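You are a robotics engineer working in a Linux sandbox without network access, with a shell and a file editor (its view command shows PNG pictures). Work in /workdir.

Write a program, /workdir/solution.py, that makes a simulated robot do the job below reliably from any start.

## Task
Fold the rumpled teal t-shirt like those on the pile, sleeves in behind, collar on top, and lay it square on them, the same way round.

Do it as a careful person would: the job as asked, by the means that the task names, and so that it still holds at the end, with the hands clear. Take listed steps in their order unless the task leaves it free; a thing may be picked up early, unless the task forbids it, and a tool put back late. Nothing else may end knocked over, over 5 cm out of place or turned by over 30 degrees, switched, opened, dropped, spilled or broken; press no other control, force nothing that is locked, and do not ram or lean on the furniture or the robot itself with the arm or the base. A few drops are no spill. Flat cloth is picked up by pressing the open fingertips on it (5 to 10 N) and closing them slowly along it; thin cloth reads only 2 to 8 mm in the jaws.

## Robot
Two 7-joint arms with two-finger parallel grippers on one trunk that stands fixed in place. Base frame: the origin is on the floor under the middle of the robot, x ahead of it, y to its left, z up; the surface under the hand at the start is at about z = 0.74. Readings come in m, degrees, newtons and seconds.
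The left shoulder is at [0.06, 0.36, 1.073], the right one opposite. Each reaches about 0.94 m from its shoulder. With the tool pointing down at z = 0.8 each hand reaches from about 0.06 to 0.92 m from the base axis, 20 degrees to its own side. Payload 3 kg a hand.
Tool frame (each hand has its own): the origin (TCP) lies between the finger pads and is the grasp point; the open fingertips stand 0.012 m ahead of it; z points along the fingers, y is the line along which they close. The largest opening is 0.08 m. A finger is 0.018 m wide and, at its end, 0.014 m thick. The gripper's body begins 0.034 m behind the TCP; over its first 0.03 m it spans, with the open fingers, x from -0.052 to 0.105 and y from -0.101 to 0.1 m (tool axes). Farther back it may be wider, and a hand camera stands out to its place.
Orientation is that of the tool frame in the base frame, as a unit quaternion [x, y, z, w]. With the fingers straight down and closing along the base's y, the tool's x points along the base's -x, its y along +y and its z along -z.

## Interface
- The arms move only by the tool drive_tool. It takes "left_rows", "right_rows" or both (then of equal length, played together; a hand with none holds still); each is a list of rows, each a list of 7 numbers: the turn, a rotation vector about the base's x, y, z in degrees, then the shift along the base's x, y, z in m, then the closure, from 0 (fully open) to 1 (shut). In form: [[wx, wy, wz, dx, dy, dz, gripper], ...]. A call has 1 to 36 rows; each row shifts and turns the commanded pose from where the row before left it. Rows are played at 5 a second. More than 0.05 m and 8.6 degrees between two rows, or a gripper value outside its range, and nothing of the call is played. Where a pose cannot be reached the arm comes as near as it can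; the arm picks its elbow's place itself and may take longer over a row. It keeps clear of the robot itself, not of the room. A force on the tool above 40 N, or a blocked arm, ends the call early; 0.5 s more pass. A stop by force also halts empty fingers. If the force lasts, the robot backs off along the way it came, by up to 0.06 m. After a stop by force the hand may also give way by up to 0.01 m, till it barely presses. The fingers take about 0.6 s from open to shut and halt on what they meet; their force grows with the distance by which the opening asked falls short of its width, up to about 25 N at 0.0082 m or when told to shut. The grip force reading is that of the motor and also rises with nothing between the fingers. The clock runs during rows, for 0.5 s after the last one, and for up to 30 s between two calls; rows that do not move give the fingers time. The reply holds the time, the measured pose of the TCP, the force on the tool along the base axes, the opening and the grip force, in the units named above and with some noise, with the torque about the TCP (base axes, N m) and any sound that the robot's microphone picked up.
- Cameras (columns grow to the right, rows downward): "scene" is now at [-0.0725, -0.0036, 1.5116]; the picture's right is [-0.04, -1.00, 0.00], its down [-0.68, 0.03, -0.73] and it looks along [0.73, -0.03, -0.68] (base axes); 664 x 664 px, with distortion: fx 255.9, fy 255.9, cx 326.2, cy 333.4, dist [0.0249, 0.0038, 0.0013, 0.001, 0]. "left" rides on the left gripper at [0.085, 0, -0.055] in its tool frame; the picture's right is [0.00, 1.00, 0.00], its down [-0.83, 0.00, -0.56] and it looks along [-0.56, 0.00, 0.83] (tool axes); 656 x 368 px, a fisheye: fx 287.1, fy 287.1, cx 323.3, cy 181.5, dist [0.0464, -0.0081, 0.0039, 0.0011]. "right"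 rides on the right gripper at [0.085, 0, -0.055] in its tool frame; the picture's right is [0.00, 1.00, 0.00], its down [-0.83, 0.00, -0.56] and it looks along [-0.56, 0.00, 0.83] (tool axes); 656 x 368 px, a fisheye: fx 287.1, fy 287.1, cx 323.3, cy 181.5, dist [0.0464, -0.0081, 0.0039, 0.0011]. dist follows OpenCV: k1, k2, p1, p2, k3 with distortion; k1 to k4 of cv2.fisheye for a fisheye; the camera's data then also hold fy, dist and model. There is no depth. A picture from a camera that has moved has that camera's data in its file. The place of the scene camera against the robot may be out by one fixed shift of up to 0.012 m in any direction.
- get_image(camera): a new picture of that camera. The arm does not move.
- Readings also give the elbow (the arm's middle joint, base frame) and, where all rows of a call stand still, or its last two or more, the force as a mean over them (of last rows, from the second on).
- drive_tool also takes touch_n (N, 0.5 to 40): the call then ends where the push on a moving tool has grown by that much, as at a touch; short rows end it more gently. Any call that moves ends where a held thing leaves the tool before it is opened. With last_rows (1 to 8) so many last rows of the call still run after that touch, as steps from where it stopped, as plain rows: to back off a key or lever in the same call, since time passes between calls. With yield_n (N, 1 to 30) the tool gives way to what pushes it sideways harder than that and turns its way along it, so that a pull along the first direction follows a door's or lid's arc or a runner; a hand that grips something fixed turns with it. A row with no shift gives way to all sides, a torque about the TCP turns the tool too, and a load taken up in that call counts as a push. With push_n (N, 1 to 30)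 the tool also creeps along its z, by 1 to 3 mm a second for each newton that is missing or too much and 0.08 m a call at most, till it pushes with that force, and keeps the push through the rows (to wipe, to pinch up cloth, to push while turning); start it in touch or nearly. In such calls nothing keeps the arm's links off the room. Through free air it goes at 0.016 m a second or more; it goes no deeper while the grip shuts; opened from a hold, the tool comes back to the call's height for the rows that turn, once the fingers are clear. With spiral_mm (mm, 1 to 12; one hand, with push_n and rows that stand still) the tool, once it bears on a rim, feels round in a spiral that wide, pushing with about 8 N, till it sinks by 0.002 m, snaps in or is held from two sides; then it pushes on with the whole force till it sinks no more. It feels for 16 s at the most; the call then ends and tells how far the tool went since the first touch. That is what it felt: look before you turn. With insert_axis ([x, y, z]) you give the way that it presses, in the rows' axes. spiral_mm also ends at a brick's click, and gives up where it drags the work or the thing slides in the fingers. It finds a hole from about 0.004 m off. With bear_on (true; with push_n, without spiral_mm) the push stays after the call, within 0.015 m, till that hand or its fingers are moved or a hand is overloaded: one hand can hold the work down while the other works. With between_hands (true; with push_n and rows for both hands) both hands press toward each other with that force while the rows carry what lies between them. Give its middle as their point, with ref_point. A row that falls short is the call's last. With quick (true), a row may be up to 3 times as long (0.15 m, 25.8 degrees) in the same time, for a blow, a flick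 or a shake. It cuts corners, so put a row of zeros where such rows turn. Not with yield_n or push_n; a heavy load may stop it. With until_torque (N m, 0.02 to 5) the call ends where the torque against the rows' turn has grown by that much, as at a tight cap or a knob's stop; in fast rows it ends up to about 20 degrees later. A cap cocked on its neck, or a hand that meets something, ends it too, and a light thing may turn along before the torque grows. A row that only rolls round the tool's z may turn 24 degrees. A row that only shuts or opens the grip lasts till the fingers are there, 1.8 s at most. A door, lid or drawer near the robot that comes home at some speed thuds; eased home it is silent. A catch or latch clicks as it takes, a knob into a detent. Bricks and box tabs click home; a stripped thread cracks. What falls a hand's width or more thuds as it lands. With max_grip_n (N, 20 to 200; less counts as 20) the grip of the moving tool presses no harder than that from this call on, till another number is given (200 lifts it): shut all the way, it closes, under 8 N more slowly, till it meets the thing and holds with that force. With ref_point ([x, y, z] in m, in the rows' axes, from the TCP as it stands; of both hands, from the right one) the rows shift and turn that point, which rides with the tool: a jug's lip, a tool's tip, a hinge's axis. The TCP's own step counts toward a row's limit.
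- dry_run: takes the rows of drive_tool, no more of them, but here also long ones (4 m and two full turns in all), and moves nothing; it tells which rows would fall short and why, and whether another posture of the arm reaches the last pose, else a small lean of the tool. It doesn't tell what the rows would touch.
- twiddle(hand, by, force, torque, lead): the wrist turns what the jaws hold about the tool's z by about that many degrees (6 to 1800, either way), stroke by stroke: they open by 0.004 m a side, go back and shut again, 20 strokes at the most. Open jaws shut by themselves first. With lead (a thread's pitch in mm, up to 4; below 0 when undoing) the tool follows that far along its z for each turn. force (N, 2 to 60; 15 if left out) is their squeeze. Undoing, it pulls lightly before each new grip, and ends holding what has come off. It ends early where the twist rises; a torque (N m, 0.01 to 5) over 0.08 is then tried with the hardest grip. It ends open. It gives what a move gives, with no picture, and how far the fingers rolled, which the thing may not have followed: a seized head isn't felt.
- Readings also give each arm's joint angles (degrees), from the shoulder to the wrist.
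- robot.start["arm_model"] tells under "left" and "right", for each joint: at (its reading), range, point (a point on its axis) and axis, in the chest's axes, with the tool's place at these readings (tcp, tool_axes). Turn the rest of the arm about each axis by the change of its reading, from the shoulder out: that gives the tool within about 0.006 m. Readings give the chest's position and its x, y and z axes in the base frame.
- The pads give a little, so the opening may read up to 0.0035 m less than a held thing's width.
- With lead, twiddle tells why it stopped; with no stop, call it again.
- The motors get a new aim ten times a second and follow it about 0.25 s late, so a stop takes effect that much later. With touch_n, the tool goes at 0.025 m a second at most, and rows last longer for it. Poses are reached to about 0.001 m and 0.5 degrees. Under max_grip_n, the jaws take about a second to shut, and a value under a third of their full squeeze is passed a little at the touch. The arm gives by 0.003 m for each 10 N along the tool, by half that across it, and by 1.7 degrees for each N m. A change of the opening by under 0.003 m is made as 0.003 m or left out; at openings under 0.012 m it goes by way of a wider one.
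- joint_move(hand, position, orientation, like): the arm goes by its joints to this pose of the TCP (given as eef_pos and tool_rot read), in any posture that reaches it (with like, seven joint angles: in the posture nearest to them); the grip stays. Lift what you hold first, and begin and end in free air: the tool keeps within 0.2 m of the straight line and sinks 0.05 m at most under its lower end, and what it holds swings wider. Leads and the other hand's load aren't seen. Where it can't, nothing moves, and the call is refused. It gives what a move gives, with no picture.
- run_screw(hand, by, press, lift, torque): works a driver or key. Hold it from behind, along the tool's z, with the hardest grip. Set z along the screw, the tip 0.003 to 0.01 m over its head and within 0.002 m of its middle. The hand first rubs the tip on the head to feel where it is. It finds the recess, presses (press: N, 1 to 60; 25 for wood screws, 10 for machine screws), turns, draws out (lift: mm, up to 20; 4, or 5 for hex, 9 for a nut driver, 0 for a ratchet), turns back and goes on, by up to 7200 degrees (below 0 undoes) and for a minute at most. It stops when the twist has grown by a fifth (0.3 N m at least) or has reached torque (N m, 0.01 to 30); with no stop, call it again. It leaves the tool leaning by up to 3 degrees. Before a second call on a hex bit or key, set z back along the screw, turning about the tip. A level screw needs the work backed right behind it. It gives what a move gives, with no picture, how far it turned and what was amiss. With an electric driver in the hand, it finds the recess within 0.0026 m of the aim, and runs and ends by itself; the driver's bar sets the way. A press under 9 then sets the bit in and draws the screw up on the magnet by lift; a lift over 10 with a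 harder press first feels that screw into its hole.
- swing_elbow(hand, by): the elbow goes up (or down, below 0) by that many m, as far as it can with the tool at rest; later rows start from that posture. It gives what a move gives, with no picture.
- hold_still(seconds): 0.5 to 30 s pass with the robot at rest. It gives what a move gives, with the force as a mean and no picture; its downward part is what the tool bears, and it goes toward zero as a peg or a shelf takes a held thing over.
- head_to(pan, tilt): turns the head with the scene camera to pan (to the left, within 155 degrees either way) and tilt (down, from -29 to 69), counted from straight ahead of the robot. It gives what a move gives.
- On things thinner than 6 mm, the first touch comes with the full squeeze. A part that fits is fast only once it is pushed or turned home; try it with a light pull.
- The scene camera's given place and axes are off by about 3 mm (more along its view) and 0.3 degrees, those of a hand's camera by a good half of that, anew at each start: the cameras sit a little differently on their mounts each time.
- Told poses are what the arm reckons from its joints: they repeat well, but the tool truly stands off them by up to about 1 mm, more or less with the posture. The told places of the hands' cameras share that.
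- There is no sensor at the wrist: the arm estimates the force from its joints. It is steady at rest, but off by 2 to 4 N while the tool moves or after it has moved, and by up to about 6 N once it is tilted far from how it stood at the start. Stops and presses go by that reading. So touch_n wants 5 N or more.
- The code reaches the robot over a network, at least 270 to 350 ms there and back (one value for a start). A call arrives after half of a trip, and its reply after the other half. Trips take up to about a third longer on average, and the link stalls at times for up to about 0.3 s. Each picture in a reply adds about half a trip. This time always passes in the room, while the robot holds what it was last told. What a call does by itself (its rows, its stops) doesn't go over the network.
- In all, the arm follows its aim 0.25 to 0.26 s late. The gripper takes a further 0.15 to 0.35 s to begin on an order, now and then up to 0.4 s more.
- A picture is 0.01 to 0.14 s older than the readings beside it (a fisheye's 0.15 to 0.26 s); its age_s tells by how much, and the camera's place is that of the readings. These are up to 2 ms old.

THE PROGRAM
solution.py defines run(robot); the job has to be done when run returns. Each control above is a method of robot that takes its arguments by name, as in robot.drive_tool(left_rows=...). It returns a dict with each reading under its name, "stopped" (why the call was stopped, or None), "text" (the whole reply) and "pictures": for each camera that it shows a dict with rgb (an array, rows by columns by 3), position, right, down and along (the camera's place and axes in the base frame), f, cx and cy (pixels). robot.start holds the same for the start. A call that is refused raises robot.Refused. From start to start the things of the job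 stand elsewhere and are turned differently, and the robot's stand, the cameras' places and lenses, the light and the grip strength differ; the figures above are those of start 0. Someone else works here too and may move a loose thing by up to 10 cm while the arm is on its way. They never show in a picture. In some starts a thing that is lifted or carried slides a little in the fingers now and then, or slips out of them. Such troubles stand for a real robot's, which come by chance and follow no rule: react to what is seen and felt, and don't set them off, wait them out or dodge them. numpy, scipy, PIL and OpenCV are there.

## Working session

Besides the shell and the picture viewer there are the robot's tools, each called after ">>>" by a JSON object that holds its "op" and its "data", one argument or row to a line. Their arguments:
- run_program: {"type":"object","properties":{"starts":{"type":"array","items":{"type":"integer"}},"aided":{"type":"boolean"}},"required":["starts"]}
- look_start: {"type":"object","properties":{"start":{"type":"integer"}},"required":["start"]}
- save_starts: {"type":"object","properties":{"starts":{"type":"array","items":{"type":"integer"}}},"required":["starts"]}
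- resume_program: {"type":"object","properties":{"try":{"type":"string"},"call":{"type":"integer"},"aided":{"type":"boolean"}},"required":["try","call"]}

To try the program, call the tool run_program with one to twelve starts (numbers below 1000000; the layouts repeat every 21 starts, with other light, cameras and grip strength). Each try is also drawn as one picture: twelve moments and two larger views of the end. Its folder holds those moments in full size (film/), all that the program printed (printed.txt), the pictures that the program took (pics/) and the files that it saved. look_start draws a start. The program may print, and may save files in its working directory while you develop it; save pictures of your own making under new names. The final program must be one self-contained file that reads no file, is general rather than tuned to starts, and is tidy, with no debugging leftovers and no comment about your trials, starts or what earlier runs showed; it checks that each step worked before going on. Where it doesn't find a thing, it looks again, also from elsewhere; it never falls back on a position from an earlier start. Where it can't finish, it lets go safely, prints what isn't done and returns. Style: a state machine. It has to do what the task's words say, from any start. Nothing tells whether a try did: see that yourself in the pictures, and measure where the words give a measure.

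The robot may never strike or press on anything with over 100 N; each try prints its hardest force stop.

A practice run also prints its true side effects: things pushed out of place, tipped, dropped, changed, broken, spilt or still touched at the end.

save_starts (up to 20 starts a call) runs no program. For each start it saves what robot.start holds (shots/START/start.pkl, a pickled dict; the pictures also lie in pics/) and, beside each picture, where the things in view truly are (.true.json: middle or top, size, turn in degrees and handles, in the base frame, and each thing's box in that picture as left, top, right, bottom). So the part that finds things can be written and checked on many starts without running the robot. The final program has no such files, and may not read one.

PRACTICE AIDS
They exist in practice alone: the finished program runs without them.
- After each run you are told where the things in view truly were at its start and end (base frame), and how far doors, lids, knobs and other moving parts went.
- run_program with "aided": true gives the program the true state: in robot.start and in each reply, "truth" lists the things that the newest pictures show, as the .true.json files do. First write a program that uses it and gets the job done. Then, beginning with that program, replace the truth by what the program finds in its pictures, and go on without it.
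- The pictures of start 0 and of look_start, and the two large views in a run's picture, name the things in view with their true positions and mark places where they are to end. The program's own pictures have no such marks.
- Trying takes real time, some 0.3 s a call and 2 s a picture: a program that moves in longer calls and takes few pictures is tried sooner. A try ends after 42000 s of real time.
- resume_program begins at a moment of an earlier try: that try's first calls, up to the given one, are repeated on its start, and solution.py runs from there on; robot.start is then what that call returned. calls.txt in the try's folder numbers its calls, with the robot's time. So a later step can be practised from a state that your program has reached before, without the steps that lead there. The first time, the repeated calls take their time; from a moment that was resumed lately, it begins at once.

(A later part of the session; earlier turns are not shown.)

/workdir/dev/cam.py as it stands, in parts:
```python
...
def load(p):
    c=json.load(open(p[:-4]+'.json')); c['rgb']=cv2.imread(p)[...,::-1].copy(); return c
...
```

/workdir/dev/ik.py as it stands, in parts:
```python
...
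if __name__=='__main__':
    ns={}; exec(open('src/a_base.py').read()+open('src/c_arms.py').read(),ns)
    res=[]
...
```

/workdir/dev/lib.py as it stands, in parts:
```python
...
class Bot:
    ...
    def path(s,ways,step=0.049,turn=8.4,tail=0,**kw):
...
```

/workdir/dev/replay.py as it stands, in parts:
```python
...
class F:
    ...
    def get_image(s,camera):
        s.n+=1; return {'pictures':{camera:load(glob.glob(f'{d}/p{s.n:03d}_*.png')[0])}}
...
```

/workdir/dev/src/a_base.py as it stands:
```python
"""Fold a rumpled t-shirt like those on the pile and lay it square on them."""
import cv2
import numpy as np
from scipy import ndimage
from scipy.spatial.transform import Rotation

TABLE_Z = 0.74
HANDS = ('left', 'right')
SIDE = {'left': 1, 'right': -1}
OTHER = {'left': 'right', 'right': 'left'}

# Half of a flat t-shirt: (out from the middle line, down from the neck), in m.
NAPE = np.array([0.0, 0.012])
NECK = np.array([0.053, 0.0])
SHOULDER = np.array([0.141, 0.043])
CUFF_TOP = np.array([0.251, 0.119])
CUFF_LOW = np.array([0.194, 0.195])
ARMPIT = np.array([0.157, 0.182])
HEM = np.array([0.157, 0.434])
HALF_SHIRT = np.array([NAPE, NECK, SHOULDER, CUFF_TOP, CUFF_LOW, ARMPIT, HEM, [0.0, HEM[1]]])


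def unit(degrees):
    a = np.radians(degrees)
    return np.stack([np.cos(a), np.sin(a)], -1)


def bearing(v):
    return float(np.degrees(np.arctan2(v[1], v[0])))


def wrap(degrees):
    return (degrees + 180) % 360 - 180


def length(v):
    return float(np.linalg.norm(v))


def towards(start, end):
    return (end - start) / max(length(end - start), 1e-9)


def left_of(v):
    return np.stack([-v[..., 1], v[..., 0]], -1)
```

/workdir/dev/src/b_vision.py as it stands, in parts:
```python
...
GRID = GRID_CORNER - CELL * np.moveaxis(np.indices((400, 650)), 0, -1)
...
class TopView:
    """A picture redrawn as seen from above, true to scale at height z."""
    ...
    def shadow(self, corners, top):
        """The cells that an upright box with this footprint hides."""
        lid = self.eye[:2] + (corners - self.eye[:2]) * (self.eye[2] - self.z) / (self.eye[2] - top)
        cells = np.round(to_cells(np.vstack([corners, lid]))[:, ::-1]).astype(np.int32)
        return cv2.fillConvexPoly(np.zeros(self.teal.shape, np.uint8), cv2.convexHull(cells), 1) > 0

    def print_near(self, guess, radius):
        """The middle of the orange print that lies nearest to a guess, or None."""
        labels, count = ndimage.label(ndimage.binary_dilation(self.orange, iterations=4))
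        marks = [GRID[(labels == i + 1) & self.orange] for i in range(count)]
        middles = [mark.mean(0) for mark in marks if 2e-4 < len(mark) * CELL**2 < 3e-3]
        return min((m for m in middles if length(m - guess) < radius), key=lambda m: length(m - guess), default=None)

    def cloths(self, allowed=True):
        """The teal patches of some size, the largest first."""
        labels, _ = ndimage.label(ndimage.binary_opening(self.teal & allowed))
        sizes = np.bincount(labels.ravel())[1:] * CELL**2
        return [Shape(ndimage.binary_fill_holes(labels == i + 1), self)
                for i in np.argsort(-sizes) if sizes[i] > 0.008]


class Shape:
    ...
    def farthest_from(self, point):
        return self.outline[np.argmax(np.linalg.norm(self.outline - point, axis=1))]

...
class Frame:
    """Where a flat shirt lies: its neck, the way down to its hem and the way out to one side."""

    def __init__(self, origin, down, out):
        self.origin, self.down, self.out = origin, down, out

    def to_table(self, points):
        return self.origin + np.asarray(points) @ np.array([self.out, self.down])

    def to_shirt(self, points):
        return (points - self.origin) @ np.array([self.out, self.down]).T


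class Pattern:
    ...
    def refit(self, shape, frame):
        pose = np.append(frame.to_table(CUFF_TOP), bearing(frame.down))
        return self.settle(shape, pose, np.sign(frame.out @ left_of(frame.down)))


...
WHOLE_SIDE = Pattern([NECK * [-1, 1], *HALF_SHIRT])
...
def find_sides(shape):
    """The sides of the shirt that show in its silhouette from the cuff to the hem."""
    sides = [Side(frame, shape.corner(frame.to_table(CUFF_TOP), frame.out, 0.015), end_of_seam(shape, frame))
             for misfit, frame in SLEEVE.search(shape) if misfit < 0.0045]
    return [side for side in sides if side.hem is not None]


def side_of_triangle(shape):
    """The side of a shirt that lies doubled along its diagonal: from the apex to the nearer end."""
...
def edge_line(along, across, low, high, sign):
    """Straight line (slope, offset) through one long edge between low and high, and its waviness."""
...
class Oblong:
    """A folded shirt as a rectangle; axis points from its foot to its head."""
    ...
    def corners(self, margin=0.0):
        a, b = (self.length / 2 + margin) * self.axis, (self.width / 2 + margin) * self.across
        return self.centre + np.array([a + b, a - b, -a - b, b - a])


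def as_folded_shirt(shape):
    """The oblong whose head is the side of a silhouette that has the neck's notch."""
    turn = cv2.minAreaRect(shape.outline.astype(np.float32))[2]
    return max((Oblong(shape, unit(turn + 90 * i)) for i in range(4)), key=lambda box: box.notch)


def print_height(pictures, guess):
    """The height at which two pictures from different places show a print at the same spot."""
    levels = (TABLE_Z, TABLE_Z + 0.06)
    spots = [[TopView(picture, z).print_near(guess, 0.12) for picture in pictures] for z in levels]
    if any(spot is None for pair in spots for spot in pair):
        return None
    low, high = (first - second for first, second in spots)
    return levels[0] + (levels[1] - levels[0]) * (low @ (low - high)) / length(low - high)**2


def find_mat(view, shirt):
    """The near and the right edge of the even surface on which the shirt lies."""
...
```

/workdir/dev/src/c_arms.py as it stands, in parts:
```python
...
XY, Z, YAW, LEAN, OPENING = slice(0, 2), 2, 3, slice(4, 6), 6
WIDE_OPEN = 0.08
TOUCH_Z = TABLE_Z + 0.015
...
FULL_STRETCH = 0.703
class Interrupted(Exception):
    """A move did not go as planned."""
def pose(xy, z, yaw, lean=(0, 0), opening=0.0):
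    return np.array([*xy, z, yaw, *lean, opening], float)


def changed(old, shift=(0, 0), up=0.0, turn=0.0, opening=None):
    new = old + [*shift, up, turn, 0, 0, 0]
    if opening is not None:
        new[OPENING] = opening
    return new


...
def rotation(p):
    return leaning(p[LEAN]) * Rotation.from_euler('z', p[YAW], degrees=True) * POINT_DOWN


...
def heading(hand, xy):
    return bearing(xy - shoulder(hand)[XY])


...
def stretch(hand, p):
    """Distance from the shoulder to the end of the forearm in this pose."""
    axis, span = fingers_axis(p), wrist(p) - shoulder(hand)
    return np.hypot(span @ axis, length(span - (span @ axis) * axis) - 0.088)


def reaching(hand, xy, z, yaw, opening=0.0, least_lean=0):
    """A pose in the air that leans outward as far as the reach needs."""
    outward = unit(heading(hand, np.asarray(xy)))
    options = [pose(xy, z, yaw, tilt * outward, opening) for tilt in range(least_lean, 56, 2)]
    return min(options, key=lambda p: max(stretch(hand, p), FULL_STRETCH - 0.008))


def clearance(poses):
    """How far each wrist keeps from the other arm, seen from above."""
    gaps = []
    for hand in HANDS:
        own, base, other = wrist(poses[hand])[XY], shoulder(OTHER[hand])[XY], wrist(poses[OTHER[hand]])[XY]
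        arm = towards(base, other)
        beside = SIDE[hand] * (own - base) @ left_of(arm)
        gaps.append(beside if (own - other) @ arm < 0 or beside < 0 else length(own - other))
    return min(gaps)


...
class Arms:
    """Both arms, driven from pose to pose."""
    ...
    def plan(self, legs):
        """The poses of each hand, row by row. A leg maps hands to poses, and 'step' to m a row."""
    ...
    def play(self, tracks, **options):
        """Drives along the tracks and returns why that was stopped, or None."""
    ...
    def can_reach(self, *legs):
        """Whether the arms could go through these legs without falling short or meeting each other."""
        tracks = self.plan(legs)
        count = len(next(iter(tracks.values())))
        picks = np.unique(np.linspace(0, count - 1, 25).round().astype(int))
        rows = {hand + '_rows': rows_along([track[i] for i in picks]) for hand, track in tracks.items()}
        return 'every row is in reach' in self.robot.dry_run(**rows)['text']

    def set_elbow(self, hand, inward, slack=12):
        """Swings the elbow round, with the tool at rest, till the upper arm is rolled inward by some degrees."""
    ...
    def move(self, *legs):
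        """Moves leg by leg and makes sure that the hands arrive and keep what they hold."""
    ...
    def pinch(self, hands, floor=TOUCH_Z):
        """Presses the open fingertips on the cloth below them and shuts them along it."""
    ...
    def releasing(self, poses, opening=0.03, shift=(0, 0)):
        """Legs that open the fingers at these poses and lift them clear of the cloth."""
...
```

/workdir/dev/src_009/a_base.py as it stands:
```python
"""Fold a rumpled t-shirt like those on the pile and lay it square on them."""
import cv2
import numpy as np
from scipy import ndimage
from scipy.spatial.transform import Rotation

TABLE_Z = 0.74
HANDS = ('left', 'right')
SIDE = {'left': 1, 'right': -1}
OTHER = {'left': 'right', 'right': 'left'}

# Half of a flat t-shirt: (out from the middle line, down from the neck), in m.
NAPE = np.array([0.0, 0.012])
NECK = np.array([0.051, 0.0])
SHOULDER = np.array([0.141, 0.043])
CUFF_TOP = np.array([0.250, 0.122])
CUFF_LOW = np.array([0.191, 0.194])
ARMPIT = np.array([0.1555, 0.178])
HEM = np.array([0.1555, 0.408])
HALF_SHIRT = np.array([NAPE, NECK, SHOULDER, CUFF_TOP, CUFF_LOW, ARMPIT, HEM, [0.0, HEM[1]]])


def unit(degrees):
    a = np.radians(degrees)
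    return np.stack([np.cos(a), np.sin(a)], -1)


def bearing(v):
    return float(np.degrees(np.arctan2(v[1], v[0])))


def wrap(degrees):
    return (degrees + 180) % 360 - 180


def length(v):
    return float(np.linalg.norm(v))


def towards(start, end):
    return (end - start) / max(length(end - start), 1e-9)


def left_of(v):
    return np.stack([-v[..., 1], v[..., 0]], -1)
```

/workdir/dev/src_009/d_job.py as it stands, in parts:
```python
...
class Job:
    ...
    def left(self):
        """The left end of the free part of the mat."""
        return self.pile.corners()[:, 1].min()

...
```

View /workdir/dev/o.png

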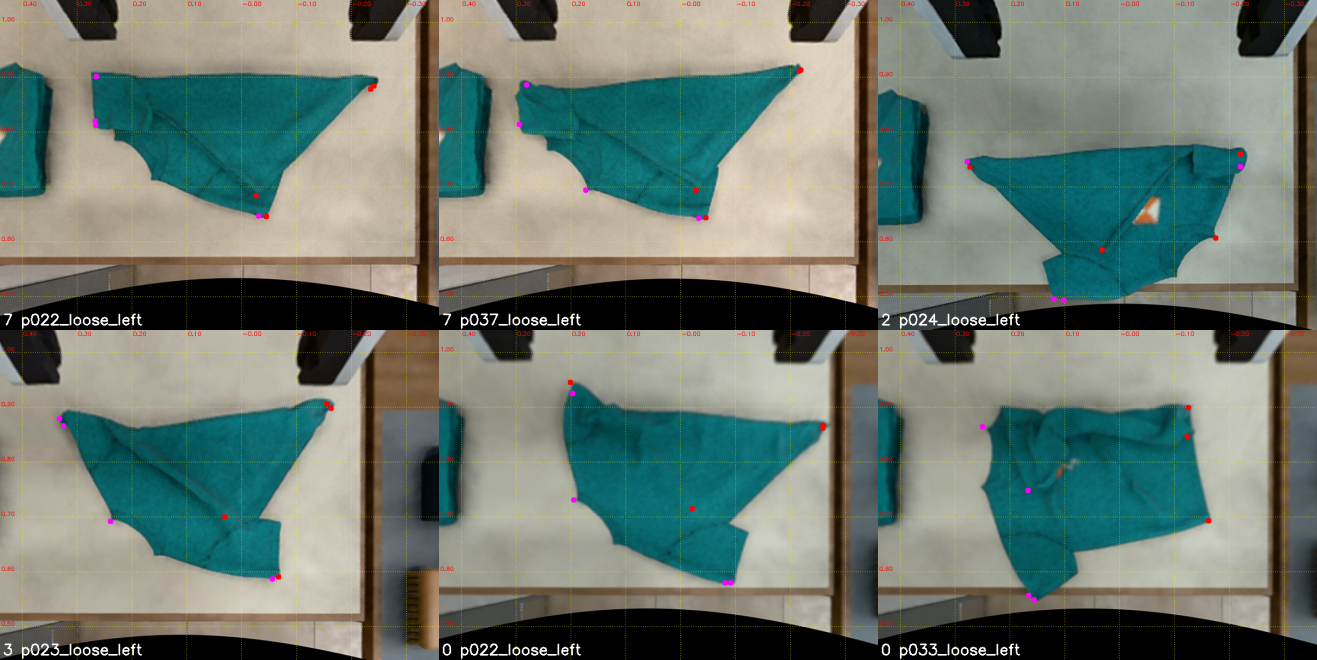

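```bash
cd /workdir/dev; cat > /tmp/t2.py <<'E'
import sys,glob,json; sys.path.insert(0,'/workdir/dev')
from cam import load
exec(open('/workdir/dev/src/a_base.py').read()+open('/workdir/dev/src/b_vision.py').read())
np.set_printoptions(precision=4,suppress=True)
for f in sorted(glob.glob('/workdir/runs/*/p[0-9]*left.json')):
    pos=json.load(open(f))['position']
    if pos[1]>0.3:
        p=load(f[:-5]+'.png'); print(f[14:],np.array(pos))
        k=f.split('start')[1].split('/')[0]
        for z in (0.765,0.775):
            v=TopView(p,z)
            for s in v.cloths():
                if s.shows_print and s.centre[1]>0.35:
                    b=as_folded_shirt(s); print('  ',z,b.centre,round(bearing(b.axis),1),b.widths,round(b.length,4),round(b.wavy,4),round(b.fill,3),round(b.notch,3),v.print_near(b.centre,.1))
        q=load(f'/workdir/runs/009_start{k}/p002_survey_left.png'); print('   h',print_height([p,q],b.centre),[(o['centre'],o.get('size'),o.get('turn_deg') or o.get('turn')) for o in q['truth'] if 'folded' in o['name']])
E
python3 /tmp/t2.py | head -60;  python3 -c "
import json
for k in (7,):
  t=json.load(open(f'/workdir/runs/009_start{k}/p002_survey_left.json'))['truth']
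  for o in t:
    if 'folded' in o['name']: print(o)"
```

```text
005_start0/p03_tip_left.json [0.4838 0.5584 1.0465]
   0.765 [0.7887 0.4848] -0.2 [0.1801 0.1861] 0.2409 0.0079 0.941 0.014 [0.7856 0.4878]
   0.775 [0.7776 0.4876] -0.1 [0.1749 0.1803] 0.231 0.0068 0.943 0.012 [0.7752 0.4899]
   h 0.772689143419638 []
005_start1/p03_tip_left.json [0.4939 0.593  1.0366]
   0.765 [0.7397 0.5354] 0.4 [0.1792 0.1839] 0.2342 0.0037 0.941 0.012 [0.7336 0.5383]
   0.775 [0.7307 0.5373] 0.4 [0.1718 0.1774] 0.2253 0.0041 0.943 0.01 [0.7247 0.5403]
   h 0.7723765661131715 []
005_start10/p02_tip_left.json [0.4758 0.5067 1.0979]
   0.765 [0.7891 0.4379] 0.6 [0.1793 0.1856] 0.2388 0.0037 0.937 0.013 [0.784  0.4404]
   0.775 [0.7793 0.44  ] 0.6 [0.1747 0.1794] 0.2306 0.0032 0.941 0.012 [0.7749 0.4428]
   h 0.7707101738384949 []
005_start11/p03_tip_left.json [0.6804 0.303  1.0854]
   h None []
005_start2/p03_tip_left.json [0.4914 0.4937 1.0374]
   0.765 [0.7441 0.4378] 0.9 [0.1816 0.1889] 0.2403 0.0034 0.94 0.013 [0.7373 0.4418]
   0.775 [0.7347 0.4399] 0.9 [0.1753 0.1812] 0.2313 0.0041 0.943 0.011 [0.7281 0.4435]
   h 0.7731642238612745 []
005_start3/p03_tip_left.json [0.4934 0.5939 1.035 ]
   0.765 [0.7433 0.5354] 0.5 [0.1803 0.187 ] 0.2387 0.0046 0.938 0.014 [0.7365 0.5384]
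   0.775 [0.734  0.5376] 0.5 [0.174  0.1799] 0.2292 0.0032 0.94 0.012 [0.7276 0.5404]
   h 0.7743084637987001 []
005_start4/p03_tip_left.json [0.4938 0.5936 1.0343]
   0.765 [0.7422 0.5345] 0.7 [0.1797 0.1856] 0.2365 0.0034 0.942 0.011 [0.7365 0.5374]
   0.775 [0.7335 0.5368] 0.7 [0.1728 0.179 ] 0.2282 0.0036 0.94 0.013 [0.7273 0.5397]
   h 0.7723870947954202 []
005_start5/p03_tip_left.json [0.4945 0.5436 1.0352]
   0.765 [0.7441 0.4899] 0.5 [0.1798 0.1874] 0.2387 0.0038 0.943 0.012 [0.7381 0.4926]
   0.775 [0.7353 0.4918] 0.5 [0.1747 0.1791] 0.2306 0.0033 0.939 0.012 [0.7293 0.4943]
   h 0.7732006899293002 []
005_start6/p03_tip_left.json [0.4827 0.6089 1.0476]
   0.765 [0.7869 0.5378] 0.3 [0.179 0.188] 0.2397 0.0072 0.941 0.012 [0.7843 0.5402]
   0.775 [0.776  0.5402] -0.1 [0.1738 0.1791] 0.2303 0.0075 0.947 0.012 [0.7737 0.5427]
   h 0.7710186138765831 []
005_start7/p02_tip_left.json [0.4754 0.5068 1.094 ]
   0.765 [0.7912 0.4384] 0.5 [0.1783 0.1852] 0.2387 0.0046 0.938 0.014 [0.7863 0.4406]
   0.775 [0.7813 0.4406] 0.6 [0.173  0.1795] 0.2305 0.0038 0.942 0.011 [0.7769 0.4428]
   h 0.7714899015166202 []
005_start8/p02_tip_left.json [0.4757 0.495  1.099 ]
   0.765 [0.7438 0.4326] 0.7 [0.1787 0.185 ] 0.2356 0.0028 0.94 0.013 [0.7363 0.435 ]
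   0.775 [0.7364 0.4344] 0.4 [0.1738 0.1793] 0.2286 0.0021 0.937 0.012 [0.7283 0.4371]
   h 0.774815819866861 []
005_start9/p02_tip_left.json [0.4749 0.4952 1.101 ]
   0.765 [0.7463 0.4359] 0.8 [0.1807 0.1881] 0.2402 0.0028 0.94 0.013 [0.7388 0.4392]
   0.775 [0.7382 0.4376] 0.8 [0.1766 0.1826] 0.2324 0.0029 0.941 0.011 [0.731  0.4407]
   h 0.7763786584645591 []
```

```bash
cd /workdir/dev; python3 - <<'E'
import re
s=open('src/c_arms.py').read()
old=s[s.index('def reaching('):s.index('def clearance(')]
new='''def reaching(hand, xy, z, yaw, lean=(0, 0), opening=0.0):
    """A pose in the air that leans farther outward as far as the reach needs."""
    outward = unit(heading(hand, np.asarray(xy)))
    options = [pose(xy, z, yaw, lean + tilt * outward, opening) for tilt in range(0, 56, 2)]
    return min(options, key=lambda p: max(stretch(hand, p), FULL_STRETCH - 0.008))


'''
s=s.replace(old,new)
open('src/c_arms.py','w').write(s)
E
cat > src/d_job.py <<'E'
# ---------------------------------------------------------------- the job

CUFF_HOLD = np.array([0.233, 0.122])
HEM_HOLD = np.array([0.142, 0.420])
HANG_SPAN = 0.30
TIP_OPENING = 0.04
SIDE_OPENING = 0.035
CREASE_LOSS = 0.005
HEM_NARROWER = 0.008
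PACKET_OPENING = 0.05
PACKET_LEAN = 30
PACKET_DRAG = 0.025
LONG_HOLD = 0.42
TIME_LIMIT = 600


def arch(start, end, z_start, z_end, height):
    """Places (xy, z) over which a held edge is turned from start to end."""
    return [(start + share * (end - start), z_start + share * (z_end - z_start) + rise * height)
            for share, rise in ((0.15, 0.5), (0.5, 1.0), (0.8, 0.5), (1.0, 0.0))]


def raised(poses, height):
    return {hand: changed(p, up=height) for hand, p in poses.items()}


class Job:
    """A state machine: each state is a method that returns the next one."""

    def __init__(self, robot):
        self.robot, self.arms = robot, Arms(robot)
        self.pile, self.pile_top, self.pile_print = None, None, None
        self.near, self.right = None, None
        self.shirt = None
        self.stage = 'loose'
        self.trailed = 0
        self.setbacks = 0

    def run(self):
        state = self.survey
        while state:
            self.note('state', state.__name__)
            try:
                state = state()
            except (Interrupted, self.robot.Refused) as why:
                self.note('interrupted', why)
                state = self.recover

    def note(self, *words):
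        pass

    # ---- helpers

    @property
    def left(self):
        """The left end of the free part of the mat."""
        return self.pile.corners()[:, 1].min()

    @property
    def middle(self):
        return (self.left + self.right) / 2

    @property
    def width(self):
        """The width to which the shirt is folded."""
        return self.pile.width - 0.002

    def picture(self, camera):
        return self.robot.get_image(camera=camera)['pictures'][camera]

    def resting(self, hand):
        y = self.left - 0.06 if hand == 'left' else -0.34
        return pose((self.near - 0.02, y), 1.0, -SIDE[hand] * 50, opening=WIDE_OPEN)

    def looking(self, y):
        return pose((self.near + 0.11, y), 1.1, 0, (-8, 0), WIDE_OPEN)

    def relax_elbow(self, hand):
        """Brings an elbow back to its usual place: the left one keeps away from the wall."""
        if hand == 'left':
            self.arms.set_elbow(hand, 20)
        else:
            self.arms.set_elbow(hand, 0, slack=30)

    def free_cloth(self, picture, z):
        """The largest piece of cloth beside the pile, or None."""
        view = TopView(picture, z)
        free = ~view.shadow(self.pile.corners(0.012), self.pile_top) & (GRID[..., 1] > self.right - 0.03)
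        return next(iter(view.cloths(free)), None)

    def look_at_pile(self, centre):
        self.arms.set_elbow('left', 45)
        self.arms.move({'left': pose(centre - 0.05, 1.03, 0, (-8, 0), WIDE_OPEN)}, {})
        return self.picture('left')

    def clear_of_pile(self, p):
        body = p[:3] + rotation(p).apply([[x, y, -0.034] for x, y in ((0.105, 0), (0, 0.1), (0, -0.1))])
        beside = np.abs((body[:, XY] - self.pile.centre) @ np.array([self.pile.axis, self.pile.across]).T)
        over = (beside < np.array([self.pile.length, self.pile.width]) / 2 + 0.005).all(1)
        return not (over & (body[:, Z] < self.pile_top + 0.003)).any()

    def pinch_options(self, hand, point, pleat, opening):
        """(cost, pose) of the ways to pinch at a point, with the pleat running along a bearing."""
        ahead = heading(hand, point)
        options = []
        for yaw in wrap(pleat) + np.arange(-390, 391, 15):
            if -190 < SIDE[hand] * (yaw - ahead) < 100:
                for tilt in (0, 10, 19):
                    p = pose(point, TOUCH_Z, yaw, tilt * unit(yaw), opening)
                    if stretch(hand, p) < FULL_STRETCH and self.clear_of_pile(p):
                        askew = abs(wrap(2 * (yaw - pleat))) / 2
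                        options.append((askew + 0.25 * abs(yaw - ahead + 40 * SIDE[hand]) + 0.3 * tilt, p))
        return sorted(options, key=lambda option: option[0])

    def pair_options(self, targets):
        """(cost, poses) of the ways in which both hands pinch their (point, pleat), the cheapest first."""
        left, right = (self.pinch_options(hand, *targets[hand], SIDE_OPENING)[:20] for hand in HANDS)
        options = []
        for left_cost, left_pose in left:
            for right_cost, right_pose in right:
                poses = {'left': left_pose, 'right': right_pose}
                gap = clearance(poses)
                if gap > 0.14:
                    options.append((left_cost + right_cost + 600 * max(0, 0.22 - gap), poses))
        return sorted(options, key=lambda option: option[0])

    def on_mat(self, point, inward):
        """A point to pinch, moved into the cloth until there is table under it."""
        for _ in range(10):
            if point[0] > self.near - 0.004 and point[1] > self.right + 0.004:
                break
            point = point + 0.005 * inward
        return point

    def feasible(self, poses, onward=()):
        return self.arms.can_reach(raised(poses, 0.07), poses, *onward)

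    def grab(self, poses, height=0.022, before=()):
        """Brings the hands over the poses and pinches there."""
        self.arms.move(*before, raised(poses, height + 0.05), raised(poses, height))
        if not self.arms.pinch(list(poses)):
            raise Interrupted('the fingers missed the cloth')

    # ---- states

    def survey(self):
        """Finds the pile, the shirt and the edges of the mat."""
        for x, y in ((0.64, 0.08), (0.6, 0.18), (0.6, -0.05)):
            self.arms.move({'left': pose((x, y), 1.1, 0, (-8, 0), WIDE_OPEN),
                            'right': pose((0.5, -0.35), 1.02, 50, opening=WIDE_OPEN)}, {})
            overview = self.picture('left')
            cloths = [cloth for cloth in TopView(overview, TABLE_Z + 0.02).cloths() if cloth.area > 0.02]
            stack = find_stack(cloths)
            if stack is None or len(cloths) < 2:
                continue
            edges = find_mat(TopView(overview, TABLE_Z), next(cloth for cloth in cloths if cloth is not stack))
            if edges is None:
                continue
            self.near, self.right = edges
            close = self.look_at_pile(stack.centre)
            height = print_height([overview, close], stack.centre)
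            stack = height and find_stack(TopView(close, height - 0.008).cloths())
            if stack:
                self.pile, self.pile_top = as_folded_shirt(stack), height + 0.01
                self.pile_print = TopView(close, height).print_near(self.pile.centre, 0.1)
                self.note('pile', self.pile.centre, bearing(self.pile.axis), self.pile.widths, self.pile.length, 'print', self.pile_print, height, 'mat', edges)
                return self.inspect
        print('Not done: the shirt and its pile were not found.')
        return None

    def inspect(self):
        """Looks at the shirt from above with the hands out of the way."""
        self.arms.move({'right': self.resting('right'), 'left': self.looking(self.middle)}, {})
        picture = self.picture('left')
        spot = TopView(picture, self.pile_top - 0.01).print_near(self.pile_print, 0.015)
        self.shirt = self.free_cloth(picture, TABLE_Z + {'strip': 0.008, 'packet': 0.012}.get(self.stage, 0.005))
        if spot is None or self.shirt is None:
            self.note('lost', spot)
            self.setbacks += 1
            return self.survey if self.setbacks < 9 else None
        return self.choose

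    def choose(self):
        """Goes on with the next fold if the last one is good, else opens the shirt out again."""
        if self.arms.reading['time'] > TIME_LIMIT:
            print('Not done: the shirt could not be folded in time.')
            return None
        stage, self.stage = self.stage, 'loose'
        self.note('stage', stage, 'area', self.shirt.area, 'print', self.shirt.shows_print)
        if stage == 'strip' and self.strip_is_neat():
            return self.fold_in_half
        if stage == 'packet' and self.packet_is_neat():
            return self.lay_on_pile
        for hand in HANDS:
            self.relax_elbow(hand)
        self.sides = find_sides(self.shirt)
        if not self.sides and stage == 'spread':
            self.sides = side_of_triangle(self.shirt)
        self.note('sides', [(s.cuff, s.hem) for s in self.sides])
        if stage == 'one side' and self.one_side_is_folded():
            return self.fold_near_side
        return self.take_side if self.sides else self.take_tip

    def take_tip(self):
        """Picks the shirt up by the part that sticks out most."""
        outline = self.shirt.outline
        for tip in outline[np.argsort(-np.linalg.norm(outline - self.shirt.centre, axis=1))[::5]]:
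            inward = self.shirt.inward(tip)
            point = self.on_mat(tip + 0.018 * inward, inward)
            options = [(cost - 100 * SIDE[hand] * (point[1] - self.middle), hand, p) for hand in HANDS
                       for cost, p in self.pinch_options(hand, point, bearing(inward), 0.05)[:1]]
            if options:
                break
        else:
            print('Not done: the shirt is out of reach.')
            return None
        _, self.lead, p = min(options, key=lambda option: option[0])
        make_way = [{'left': self.resting('left'), 'right': changed(p, up=0.22)}] if self.lead == 'right' else []
        self.grab({self.lead: p}, 0.035, make_way)
        self.trailed = 0
        return self.trail

    def trail(self):
        """Hangs the shirt from one hand, trails it over the mat and takes its far tip with the other."""
        lead, free, aim = self.lead, OTHER[self.lead], self.arms.aim
        side, yaw = SIDE[lead], -SIDE[lead] * 60
        start = np.array([self.near + 0.06, self.middle - 0.19 * side])
        end = np.array([min(self.near + 0.3, 0.85), self.middle + 0.26 * side])
        look = {free: self.looking(self.middle - 0.12 * side)}
        legs = self.arms.releasing({free: aim[free]}) if aim[free][Z] < 0.9 else []
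        self.arms.move(*legs, {lead: changed(aim[lead], up=0.12), free: self.resting(free)},
                       {lead: reaching(lead, start, 1.25, yaw), free: changed(self.resting(free), (-0.1, 0))},
                       {lead: reaching(lead, start + 0.75 * (end - start), 0.84, yaw)},
                       {lead: reaching(lead, end, 0.8, yaw), free: self.resting(free)}, look, {})
        self.trailed += 1
        self.relax_elbow(free)
        for _ in range(3):
            shirt = self.free_cloth(self.picture(free), TABLE_Z + 0.005)
            if shirt is None:
                break
            tip = shirt.farthest_from(end)
            inward = shirt.inward(tip)
            point = self.on_mat(tip + 0.016 * inward, inward)
            options = [p for _, p in self.pinch_options(free, point, bearing(inward), TIP_OPENING)
                       if clearance({lead: aim[lead], free: p}) > 0.2]
            self.note('length', length(point - end))
            if not options:
                break
            self.arms.move(raised({free: options[0]}, 0.072), raised({free: options[0]}, 0.022))
            if self.arms.pinch([free]):
                self.lead, self.span = free, length(point - end)
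                return self.spread if self.span > LONG_HOLD or self.trailed >= 4 else self.trail
            self.arms.move(*self.arms.releasing({free: aim[free]}), look, {})
        return self.recover

    def spread(self):
        """Stretches the shirt between both hands and draws it over the table's edge onto the mat."""
        y, gap, far = max(0.02, self.right + 0.27), self.near - 0.08, min(self.near + 0.305, 0.845)

        def both(x, z, span, yaw):
            return {hand: reaching(hand, (x, y + SIDE[hand] * span / 2), z, -SIDE[hand] * yaw) for hand in HANDS}

        self.arms.move(raised(self.arms.aim, 0.1), both(gap + 0.16, 1.12, self.span - 0.02, 70),
                       both(gap, 1.14, self.span - 0.02, 70))
        self.arms.play(self.arms.plan([both(gap, 1.14, self.span + 0.08, 70) | {'step': 0.005}]), touch_n=5)
        span = self.arms.aim['left'][1] - self.arms.aim['right'][1] - 0.01
        self.note('span', self.span, span)
        slack = both(far, 0.772, span - 0.03, 40)
        self.arms.move(both(gap - 0.04, 0.85, span, 70), both(self.near - 0.02, 0.79, span, 70),
                       both(self.near + 0.2, 0.785, span, 60), both(far, 0.785, span, 40), slack,
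                       *self.arms.releasing(slack))
        self.stage = 'spread'
        return self.inspect

    def side_targets(self, side):
        """Where to pinch the sleeve and the hem of one side, and how the pleats shall run."""
        down = towards(side.frame.to_table(ARMPIT), side.hem)
        out = left_of(down) * np.sign(left_of(down) @ side.frame.out)
        cuff_in, hem_in = -side.frame.out, -(down + out) / np.sqrt(2)
        return [(self.on_mat(corner + inset * inward, inward), bearing(down))
                for corner, inset, inward in ((side.cuff, 0.018, cuff_in), (side.hem, 0.02, hem_in))]

    def take_side(self):
        """Pinches a sleeve and the hem's corner below it."""
        options = []
        for side in self.sides:
            cuff, hem = self.side_targets(side)
            for hand in HANDS:
                crossed = -300 * SIDE[hand] * (cuff[0][1] - hem[0][1])
                options += [(cost + crossed, hand, poses)
                            for cost, poses in self.pair_options({hand: cuff, OTHER[hand]: hem})[:6]]
        for cost, self.sleeve_hand, poses in sorted(options, key=lambda option: option[0])[:10]:
            self.note('try', cost, self.sleeve_hand, poses['left'], poses['right'], clearance(poses))
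            if self.feasible(poses):
                self.grab(poses)
                return self.fold_far_side
        return self.take_tip

    def fold_far_side(self):
        """Draws the shirt flat onto the mat by one side, and turns that side over."""
        aim, sleeve, hem = self.arms.aim, self.sleeve_hand, OTHER[self.sleeve_hand]
        yaws = {}
        for hand in HANDS:
            twist = aim[hand][YAW] - bearing(aim[OTHER[hand]][XY] - aim[hand][XY])
            yaws[hand] = -SIDE[hand] * (90 if abs(wrap(twist)) < 120 else -70)
        y = max(0.02, self.right + 0.29) if sleeve == 'right' else 0.02
        gap, centre = self.near - 0.1, max(self.near + 0.225, 0.76)
        crease = centre + self.width / 2 + CREASE_LOSS
        lead = CUFF_HOLD[0] - HEM_HOLD[0]

        def both(hem_x, hem_z, sleeve_x, sleeve_z, lean=0):
            return {hand: reaching(hand, (x, y + SIDE[hand] * HANG_SPAN / 2), z, yaws[hand], (lean, 0))
                    for hand, x, z in ((hem, hem_x, hem_z), (sleeve, sleeve_x, sleeve_z))}

        self.arms.move(raised(aim, 0.08), both(self.near + 0.05, 1.13, self.near + 0.05, 1.13 + lead),
                       both(gap, 1.17, gap, 1.17 + lead))
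        self.note('hang')
        self.arms.move(both(gap - 0.02, 0.86, gap - 0.02, 0.86 + lead), both(self.near - 0.01, 0.8, self.near + 0.075, 0.85),
                       both(centre + 0.01, 0.8, centre + 0.09, 0.84),
                       both(centre + 0.115, 0.82, centre + 0.12, 0.945) | {'step': 0.035})
        seen = self.free_cloth(self.picture('scene'), TABLE_Z + 0.005)
        face_up = seen is not None and seen.shows_print
        self.note('face up', face_up, 'yaws', yaws, 'sleeve', sleeve)
        end = both(2 * (crease - HEM_NARROWER) - centre - HEM_HOLD[0], 0.768, 2 * crease - centre - CUFF_HOLD[0], 0.768, 14)
        self.arms.move(both(crease - 0.01, 0.8, crease - 0.015, 0.875, 14) | {'step': 0.03},
                       end | {'step': 0.03}, *self.arms.releasing(end, shift=(-0.01, 0)))
        self.stage = 'loose' if face_up else 'one side'
        return self.inspect

    def one_side_is_folded(self):
        """Whether the near half lies flat, back up, and the far side's crease runs straight beside the neck."""
        for side in self.sides:
            if side.frame.out[0] > -0.8 or self.shirt.shows_print:
                continue
            misfit, frame = WHOLE_SIDE.refit(self.shirt, side.frame)
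            out, down = frame.to_shirt(self.shirt.points).T
            line, wavy = edge_line(down, out, 0.05, 0.39, -1)
            offsets = -np.polyval(line, [0.05, 0.39])
            self.note('one side', 'misfit', misfit, 'crease', offsets, 'wavy', wavy, 'hem', frame.to_shirt(side.hem), 'cuff', frame.to_shirt(side.cuff), 'origin', frame.origin, bearing(frame.down))
            if misfit < 0.008 and np.abs(offsets - self.width / 2).max() < 0.05 and wavy < 0.025:
                ends = frame.to_table([[np.polyval(line, v), v] for v in (0.0, HEM[1])])
                along = towards(*ends)
                self.side = side
                self.crease = Frame(ends[0], along, left_of(along) * np.sign(left_of(along) @ frame.out))
                return True
        return False

    def fold_near_side(self):
        """Draws the shirt to the near edge of the mat and turns its near side over."""
        self.collar_way = way = -np.sign(self.crease.down[1])
        sleeve = 'left' if way > 0 else 'right'
        targets = dict(zip((sleeve, OTHER[sleeve]), self.side_targets(self.side)))
        if way > 0:
            hem_y = min(-0.15 + 0.7 * (self.near - 0.52), self.left - 0.02 - HEM[1])
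        else:
            hem_y = min(0.225, self.left - 0.125)
        far_x = max(self.near - 0.005, 0.53) + self.width
        goal = Frame(np.array([far_x, hem_y + way * HEM[1]]), np.array([0, -way]), np.array([-1, 0]))
        places = {}
        for hand, (point, _) in targets.items():
            held = self.crease.to_shirt(point)
            flap = held[0] - self.width - CREASE_LOSS + (0 if hand == sleeve else 2 * HEM_NARROWER)
            start, end = goal.to_table(held), goal.to_table(held - [2 * flap, 0])
            places[hand] = [(point - [0.008, 0], 0.763), (start, 0.765)] + arch(start, end, 0.76, 0.772, 0.85 * flap)
            self.note(hand, 'held', held, 'flap', flap)
        for _, poses in self.pair_options(targets)[:8]:
            legs = [{hand: reaching(hand, *places[hand][i], poses[hand][YAW]) for hand in HANDS} | {'step': step}
                    for i, step in enumerate((0.01, 0.035, 0.04, 0.04, 0.04, 0.04))]
            self.note('try', poses['left'], poses['right'], clearance(poses))
            if self.feasible(poses, legs):
                self.grab(poses)
                self.arms.move(*legs, *self.arms.releasing({hand: legs[-1][hand] for hand in HANDS}, shift=(0.01, 0)))
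                self.stage = 'strip'
                return self.inspect
        return self.take_side

    def strip_is_neat(self):
        self.box = box = Oblong(self.shirt, np.array([0, self.collar_way]))
        self.note('strip', 'centre', box.centre, bearing(box.axis), 'widths', box.widths, 'length', box.length, 'wavy', box.wavy, 'skew', box.skew, 'notch', box.notch)
        return np.abs(box.widths - self.width).max() < 0.06 and abs(box.length - HEM[1]) < 0.05

    def fold_in_half(self):
        """Carries the hem over to the collar."""
        box, inset = self.box, 0.016
        far = box.across * np.sign(box.across[0])
        fold = box.foot + (box.length - self.pile.length + 0.004) * box.axis
        points, places = {}, {}
        for hand in HANDS:
            outward = SIDE[hand] * far - box.axis
            corner = self.shirt.corner(box.foot + SIDE[hand] * far * box.widths[0] / 2, outward / np.sqrt(2))
            points[hand] = corner - inset * outward
            travel = 2 * (fold - points[hand]) @ box.axis - 0.015
            places[hand] = arch(points[hand], points[hand] + travel * box.axis, 0.76, 0.788, 0.4 * travel)
            self.note(hand, 'point', points[hand], 'travel', travel)
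        self.arms.set_elbow('left', 5)
        self.relax_elbow('right')
        for yaws in ((-85, 40), (-70, 40), (-85, 55), (-55, 40), (-100, 40), (-70, 25), (-40, 40), (-55, 25), (-115, 40)):
            yaws = dict(zip(HANDS, yaws))
            poses = {hand: pose(points[hand], TOUCH_Z, yaw, 19 * unit(yaw), SIDE_OPENING) for hand, yaw in yaws.items()}
            leans = {'left': 19 * unit(yaws['left']), 'right': 30 * unit(yaws['right'])}
            legs = [{hand: reaching(hand, *places[hand][i], yaws[hand], leans[hand]) for hand in HANDS} | {'step': step}
                    for i, step in enumerate((0.025, 0.04, 0.04, 0.03))]
            self.note('try', yaws, [stretch(hand, p) for hand, p in poses.items()])
            if all(map(self.clear_of_pile, poses.values())) and self.feasible(poses, legs):
                self.grab(poses)
                self.arms.move(*legs)
                self.note('halved')
                self.arms.move(*self.arms.releasing({hand: legs[-1][hand] for hand in HANDS}, shift=0.006 * box.axis))
                self.stage = 'packet'
                return self.inspect
        return self.choose

    def packet_is_neat(self):
        self.box = box = Oblong(self.shirt, self.box.axis)
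        self.note('packet', 'centre', box.centre, bearing(box.axis), 'widths', box.widths, 'length', box.length, 'wavy', box.wavy, 'skew', box.skew, 'fill', box.fill)
        return abs(box.width - self.width) < 0.06 and abs(box.length - self.pile.length) < 0.06

    def lay_on_pile(self):
        """Lifts the folded shirt by its fold and lays it on the pile, front up."""
        box, pile = self.box, self.pile
        turn = wrap(bearing(pile.axis) - bearing(-box.axis))
        yaws = [yaw for yaw in bearing(box.across) + np.arange(-360, 361, 180) if -190 < yaw < 70 and -185 < yaw + turn < 115]
        yaw = min(yaws, key=lambda a: abs(a + 40))
        grip = pose(box.foot + (PACKET_OPENING / 2 - 0.007) * box.axis, TOUCH_Z, yaw, opening=PACKET_OPENING)
        self.arms.set_elbow('left', 45)
        self.grab({'left': grip}, 0.035)
        hang = box.length + 0.01
        lean = PACKET_LEAN * pile.axis
        end = pile.foot + 0.012 * pile.axis
        over = end + (box.length + PACKET_DRAG) * pile.axis

        def at(xy, z):
            return {'left': reaching('left', xy, z, yaw + turn, lean)}

        self.arms.move({'left': changed(grip, 0.01 * box.axis, 0.03, opening=0), 'step': 0.015},
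                       {'left': reaching('left', grip[XY] + 0.8 * box.length * box.axis, TABLE_Z + hang + 0.01, yaw), 'step': 0.035},
                       {'left': reaching('left', grip[XY] + 0.9 * box.length * box.axis, self.pile_top + hang + 0.035, yaw), 'step': 0.025})
        self.note('lifted')
        self.arms.move(at(over, self.pile_top + hang + 0.03) | {'step': 0.03}, {'rows': 2})
        self.note('over')
        last = at(end, self.pile_top + 0.025)
        self.arms.move(at(over, self.pile_top + hang - 0.005) | {'step': 0.02},
                       at(end + 0.03 * pile.axis, self.pile_top + 0.04) | {'step': 0.03}, last | {'step': 0.015})
        self.note('laid')
        self.arms.move(*self.arms.releasing(last, shift=-0.01 * pile.axis))
        return self.verify

    def verify(self):
        self.arms.move({'left': pose(self.pile.centre - 0.05, 1.03, 0, (-8, 0), WIDE_OPEN)}, {})
        self.picture('left')
        self.arms.move({'left': self.looking(self.middle + 0.1)}, {})
        self.picture('left')
        return None

    def recover(self):
        """Puts down over the mat whatever is held, opens the hands and starts again from a look."""
        arms = self.arms
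        holding = arms.holding()
        if any(arms.aim[hand][0] < self.near + 0.1 or arms.aim[hand][Z] > 0.85 for hand in holding):
            shift = np.array([self.near + 0.22, self.middle]) - np.mean([arms.aim[hand][XY] for hand in holding], 0)
            places = {hand: arms.aim[hand][XY] + shift for hand in holding}
            for z in (1.0, 0.82):
                arms.play(arms.plan([{hand: reaching(hand, places[hand], z, arms.aim[hand][YAW]) if hand in holding
                                      else self.resting(hand) for hand in HANDS}]))
        low = {hand: arms.aim[hand] for hand in HANDS if arms.aim[hand][Z] < 0.9}
        if low:
            arms.play(arms.plan(arms.releasing(low)))
        self.setbacks += 1
        if self.setbacks > 8:
            print('Not done: too many setbacks.')
            return None
        return self.inspect if self.pile else self.survey


def run(robot):
    Job(robot).run()
E
python3 - <<'E'
s=open('/workdir/dev/src/b_vision.py').read()
s=s.replace('''def print_height(''','''def find_stack(cloths):
    """The silhouette that is a neatly folded shirt with its print up, or None."""
    for cloth in cloths:
        if cloth.shows_print and cloth.area > 0.02:
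            box = as_folded_shirt(cloth)
            if box.wavy < 0.012 and box.fill > 0.88:
                return cloth
    return None


def print_height(''')
open('/workdir/dev/src/b_vision.py','w').write(s)
E
cat ../runs/012_start7/log.txt | cut -c1-250 | head -50; grep -n "dry" /workdir/dev/e7.py | head
```

```text
wall 1798536786.192146
start t=2.9 [0.64  0.081 1.1  ] [17. 21. 10. 85.  0. 82. 26.] [0.237 0.292 1.339] None 
look t=4.2 [0.66 0.02 1.1 ] [21. 32. 11. 68. -1. 88. 31.] [0.275 0.26  1.298] None 
posture -25 t=6.4 [0.66  0.021 1.1  ] [ 46.  34. -26.  68.  17.  89.  21.] [0.251 0.216 1.295] None 
posture -50 t=8.3 [0.66 0.02 1.1 ] [ 63.  44. -57.  67.  37.  95.  12.] [0.236 0.169 1.271] None 
head t=10.2 [0.66 0.02 1.1 ] [ 63.  43. -57.  66.  37.  95.  12.] [0.236 0.169 1.271] None 
sidelook t=14.7 [0.619 0.099 1.15 ] [ 62.  66. -81.  40.  19. 129. 108.] [0.271 0.14  1.19 ] None 
sidelook t=16.8 [0.5   0.152 1.249] [ 100.   68. -102.   88.   -4.  110.   84.] [0.09  0.063 1.206] None 
look t=21.9 [0.66  0.018 1.1  ] [ 62.  44. -57.  66.  37.  95.  13.] [0.237 0.169 1.27 ] None 
posture -30 t=24.7 [0.7  0.2  1.05] [  7.  21.   8.  94.  -3.  66. -24.] [0.245 0.325 1.34 ] None 
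pile t=26.8 [0.799 0.3   1.05 ] [ -3.  39.  12.  65.  -7.  77. -82.] [0.323 0.357 1.267] None 
pile t=28.7 [0.87  0.437 1.05 ] [-11.  45.  10.  60.  -8.  60. -92.] [0.338 0.401 1.24 ] None 
pile t=30.7 [0.788 0.436 0.96 ] [-14.  37.  10.  83.  -7.  56. -92.] [0.311 0.407 1.277] stopped in row 6 (left hand): the arm was blocked; the commanded pose is now the measured one 
pile t=31.9 [0.775 0.433 0.947] [-14.  35.  10.  88.  -7.  54. -92.] [0.305 0.406 1.284] stopped in row 3 (left hand): the arm was blocked; the commanded pose is now the measured one 
pile t=33.0 [0.772 0.433 0.947] [-14.  35.  10.  88.  -7.  54. -92.] [0.303 0.406 1.286] stopped in row 2 (left hand): the arm was blocked; the commanded pose is now the measured one 
{'stopped': None, 'text': 'left hand would fall short: row 1 (row 1: the arm is stretched; short by 0.398 m and 0.0 degrees; no clear posture reaches the last pose from here)', 'left hand would fall short': 'row 1 (row 1: the arm is stretched; short 
{'stopped': None, 'text': 'left hand would fall short: row 2 (row 2: the arm is stretched; short by 0.114 m and 0.0 degrees; no clear posture reaches the last pose from here)', 'left hand would fall short': 'row 2 (row 2: the arm is stretched; short 
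{'stopped': None, 'text': 'every row is in reach', 'every row is in reach': '', 'truth': [{'name': 'teal school t-shirt', 'centre': [0.712, -0.005, 0.766], 'corners': [[0.654, -0.087, 0.771], [0.816, -0.091, 0.747], [0.74, 0.106, 0.748], [0.599, 0.02
wall 1798536881.0361724
31:    log(robot.dry_run(left_rows=[[0, 0, 0, 0.5, 0, 0, 0]]))
32:    log(robot.dry_run(left_rows=[[0, 0, 0, 0.0, -0.1, 0, 0], [0, 0, 0, -0.1, -0.6, 0, 0]]))
33:    log(robot.dry_run(left_rows=[[0, 0, 0, 0.0, -0.1, 0, 0]]))
```

```bash
cd /workdir/dev; cat e7.py | cut -c1-260; cut -c1-200 ../runs/011_start8/log.txt
```

```text
import json, time
def run(robot):
    L = open('log.txt', 'w'); A = Arms(robot)
    def log(*a): print(*a, file=L, flush=True)
    def rec(tag):
        R = A.reading; log(tag, 't=%.1f' % R['time'], np.round(R['left_eef_pos'], 3), np.round(R['left_joint angles']), np.round(R['left_elbow'], 3), R['stopped'], R['text'].split('time:')[0][:200])
    def pic(c, nm):
        p = robot.get_image(camera=c)['pictures'][c]; cv2.imwrite(nm + '.png', np.ascontiguousarray(p['rgb'][..., ::-1]))
        json.dump({k: (v.tolist() if hasattr(v, 'tolist') else v) for k, v in p.items() if k != 'rgb'}, open(nm + '.json', 'w'))
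    def posture(hand, p, q3):
        q = np.array(A.reading[hand + '_joint angles']); d = q[2] - q3
        like = q + d * np.array([1, 0, -1, 0, 0.4, 0, 0])
        try:
            A.reading = robot.joint_move(hand=hand, position=list(map(float, p[:3])), orientation=list(map(float, rotation(p).as_quat())), like=list(map(float, like))); A.aim[hand] = p.copy()
        except robot.Refused as e: log('refused', e)
        rec('posture %d' % q3)
    log('wall', time.time()); rec('start')
    look = pose((0.66, 0.02), 1.1, 0, (-8, 0), 0.08)
    A.play(A.plan([{'left': look, 'right': pose((0.5, -0.35), 1.02, 50, opening=0.08)}])); rec('look')
    posture('left', look, -25)
    posture('left', look, -50)
    A.reading = robot.head_to(pan=45, tilt=25); rec('head'); pic('scene', 'p1_scene')
    A.play(A.plan([{'left': pose((0.62, 0.1), 1.15, 110, 50 * unit(110), 0.08)}])); rec('sidelook'); pic('left', 'p2_left')
    A.play(A.plan([{'left': pose((0.5, 0.15), 1.25, 100, 70 * unit(100), 0.08)}])); rec('sidelook'); pic('left', 'p3_left')
    A.play(A.plan([{'left': look}])); rec('look')
    posture('left', pose((0.7, 0.2), 1.05, -40, opening=0.08), -30)
    for xy, z in (((0.8, 0.3), 1.05), ((0.87, 0.437), 1.05), ((0.76, 0.437), 0.93), ((0.65, 0.437), 0.83), ((0.65, 0.437), 0.95)):
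        A.play(A.plan([{'left': reaching('left', xy, z, -90, 0.08), 'step': 0.03}])); rec('pile')
    pic('scene', 'p4_scene')
    log(robot.dry_run(left_rows=[[0, 0, 0, 0.5, 0, 0, 0]]))
    log(robot.dry_run(left_rows=[[0, 0, 0, 0.0, -0.1, 0, 0], [0, 0, 0, -0.1, -0.6, 0, 0]]))
    log(robot.dry_run(left_rows=[[0, 0, 0, 0.0, -0.1, 0, 0]]))
    log('wall', time.time())
wall 1798536617.7267165
start t=2.2 [0.64 0.08 1.1 ] [17. 21. 10. 84. -0. 82. 26.] [0.238 0.292 1.338] None 
look t=3.5 [0.66  0.021 1.1  ] [21. 32. 11. 68. -2. 87. 31.] [0.274 0.262 1.299] None 
posture -25 t=5.5 [0.66  0.019 1.101] [ 45.  34. -25.  68.  17.  89.  22.] [0.252 0.215 1.294] None 
posture -50 t=7.5 [0.66  0.02  1.099] [ 62.  43. -56.  66.  36.  94.  13.] [0.236 0.17  1.271] None 
head t=9.2 [0.66 0.02 1.1 ] [ 62.  43. -56.  66.  36.  95.  13.] [0.237 0.17  1.271] None 
sidelook t=13.6 [0.62 0.1  1.15] [ 61.  66. -81.  40.  19. 129. 108.] [0.272 0.141 1.19 ] None 
sidelook t=15.9 [0.499 0.15  1.25 ] [ 100.   68. -101.   88.   -5.  110.   85.] [0.09  0.064 1.209] None 
look t=20.3 [0.66 0.02 1.1 ] [ 63.  44. -58.  66.  38.  95.  12.] [0.236 0.168 1.269] None 
posture -30 t=23.1 [0.7  0.2  1.05] [ 14.  21.  -0.  94.   0.  66. -26.] [0.243 0.314 1.34 ] None 
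pile t=25.2 [0.8  0.3  1.05] [  2.  39.   5.  65.  -3.  77. -84.] [0.322 0.346 1.267] None 
pile t=27.6 [0.831 0.36  1.051] [  1.  40.  -2.  64.   0.  69. -90.] [0.327 0.357 1.261] stopped in row 5 (left hand): the arm was blocked (forearm on something outside); the commanded pose is now the
pile t=29.7 [0.76  0.437 0.93 ] [ -5.  36.  -2.  88.   1.  56. -97.] [0.31  0.384 1.282] None 
pile t=31.5 [0.649 0.437 0.831] [ -6.  29.  -1. 118.   1.  34. -98.] [0.283 0.386 1.311] None 
pile t=33.2 [0.649 0.437 0.95 ] [ -6.  16.  -1. 116.   0.  48. -98.] [0.225 0.38  1.354] None 
{'stopped': None, 'text': 'left hand would fall short: row 1 (row 1: the arm is stretched; short by 0.291 m and 0.0 degrees; no clear posture reaches the last pose from here)', 'left hand would fall s
{'stopped': None, 'text': 'left hand would fall short: row 2 (row 2: the arm would meet the other arm; short by 0.012 m and 0.0 degrees; no clear posture reaches the last pose from here; it does with 
{'stopped': None, 'text': 'every row is in reach', 'every row is in reach': '', 'truth': [{'name': 'teal school t-shirt', 'centre': [0.687, -0.037, 0.766], 'corners': [[0.612, -0.105, 0.771], [0.77, -
wall 1798536704.316262
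```

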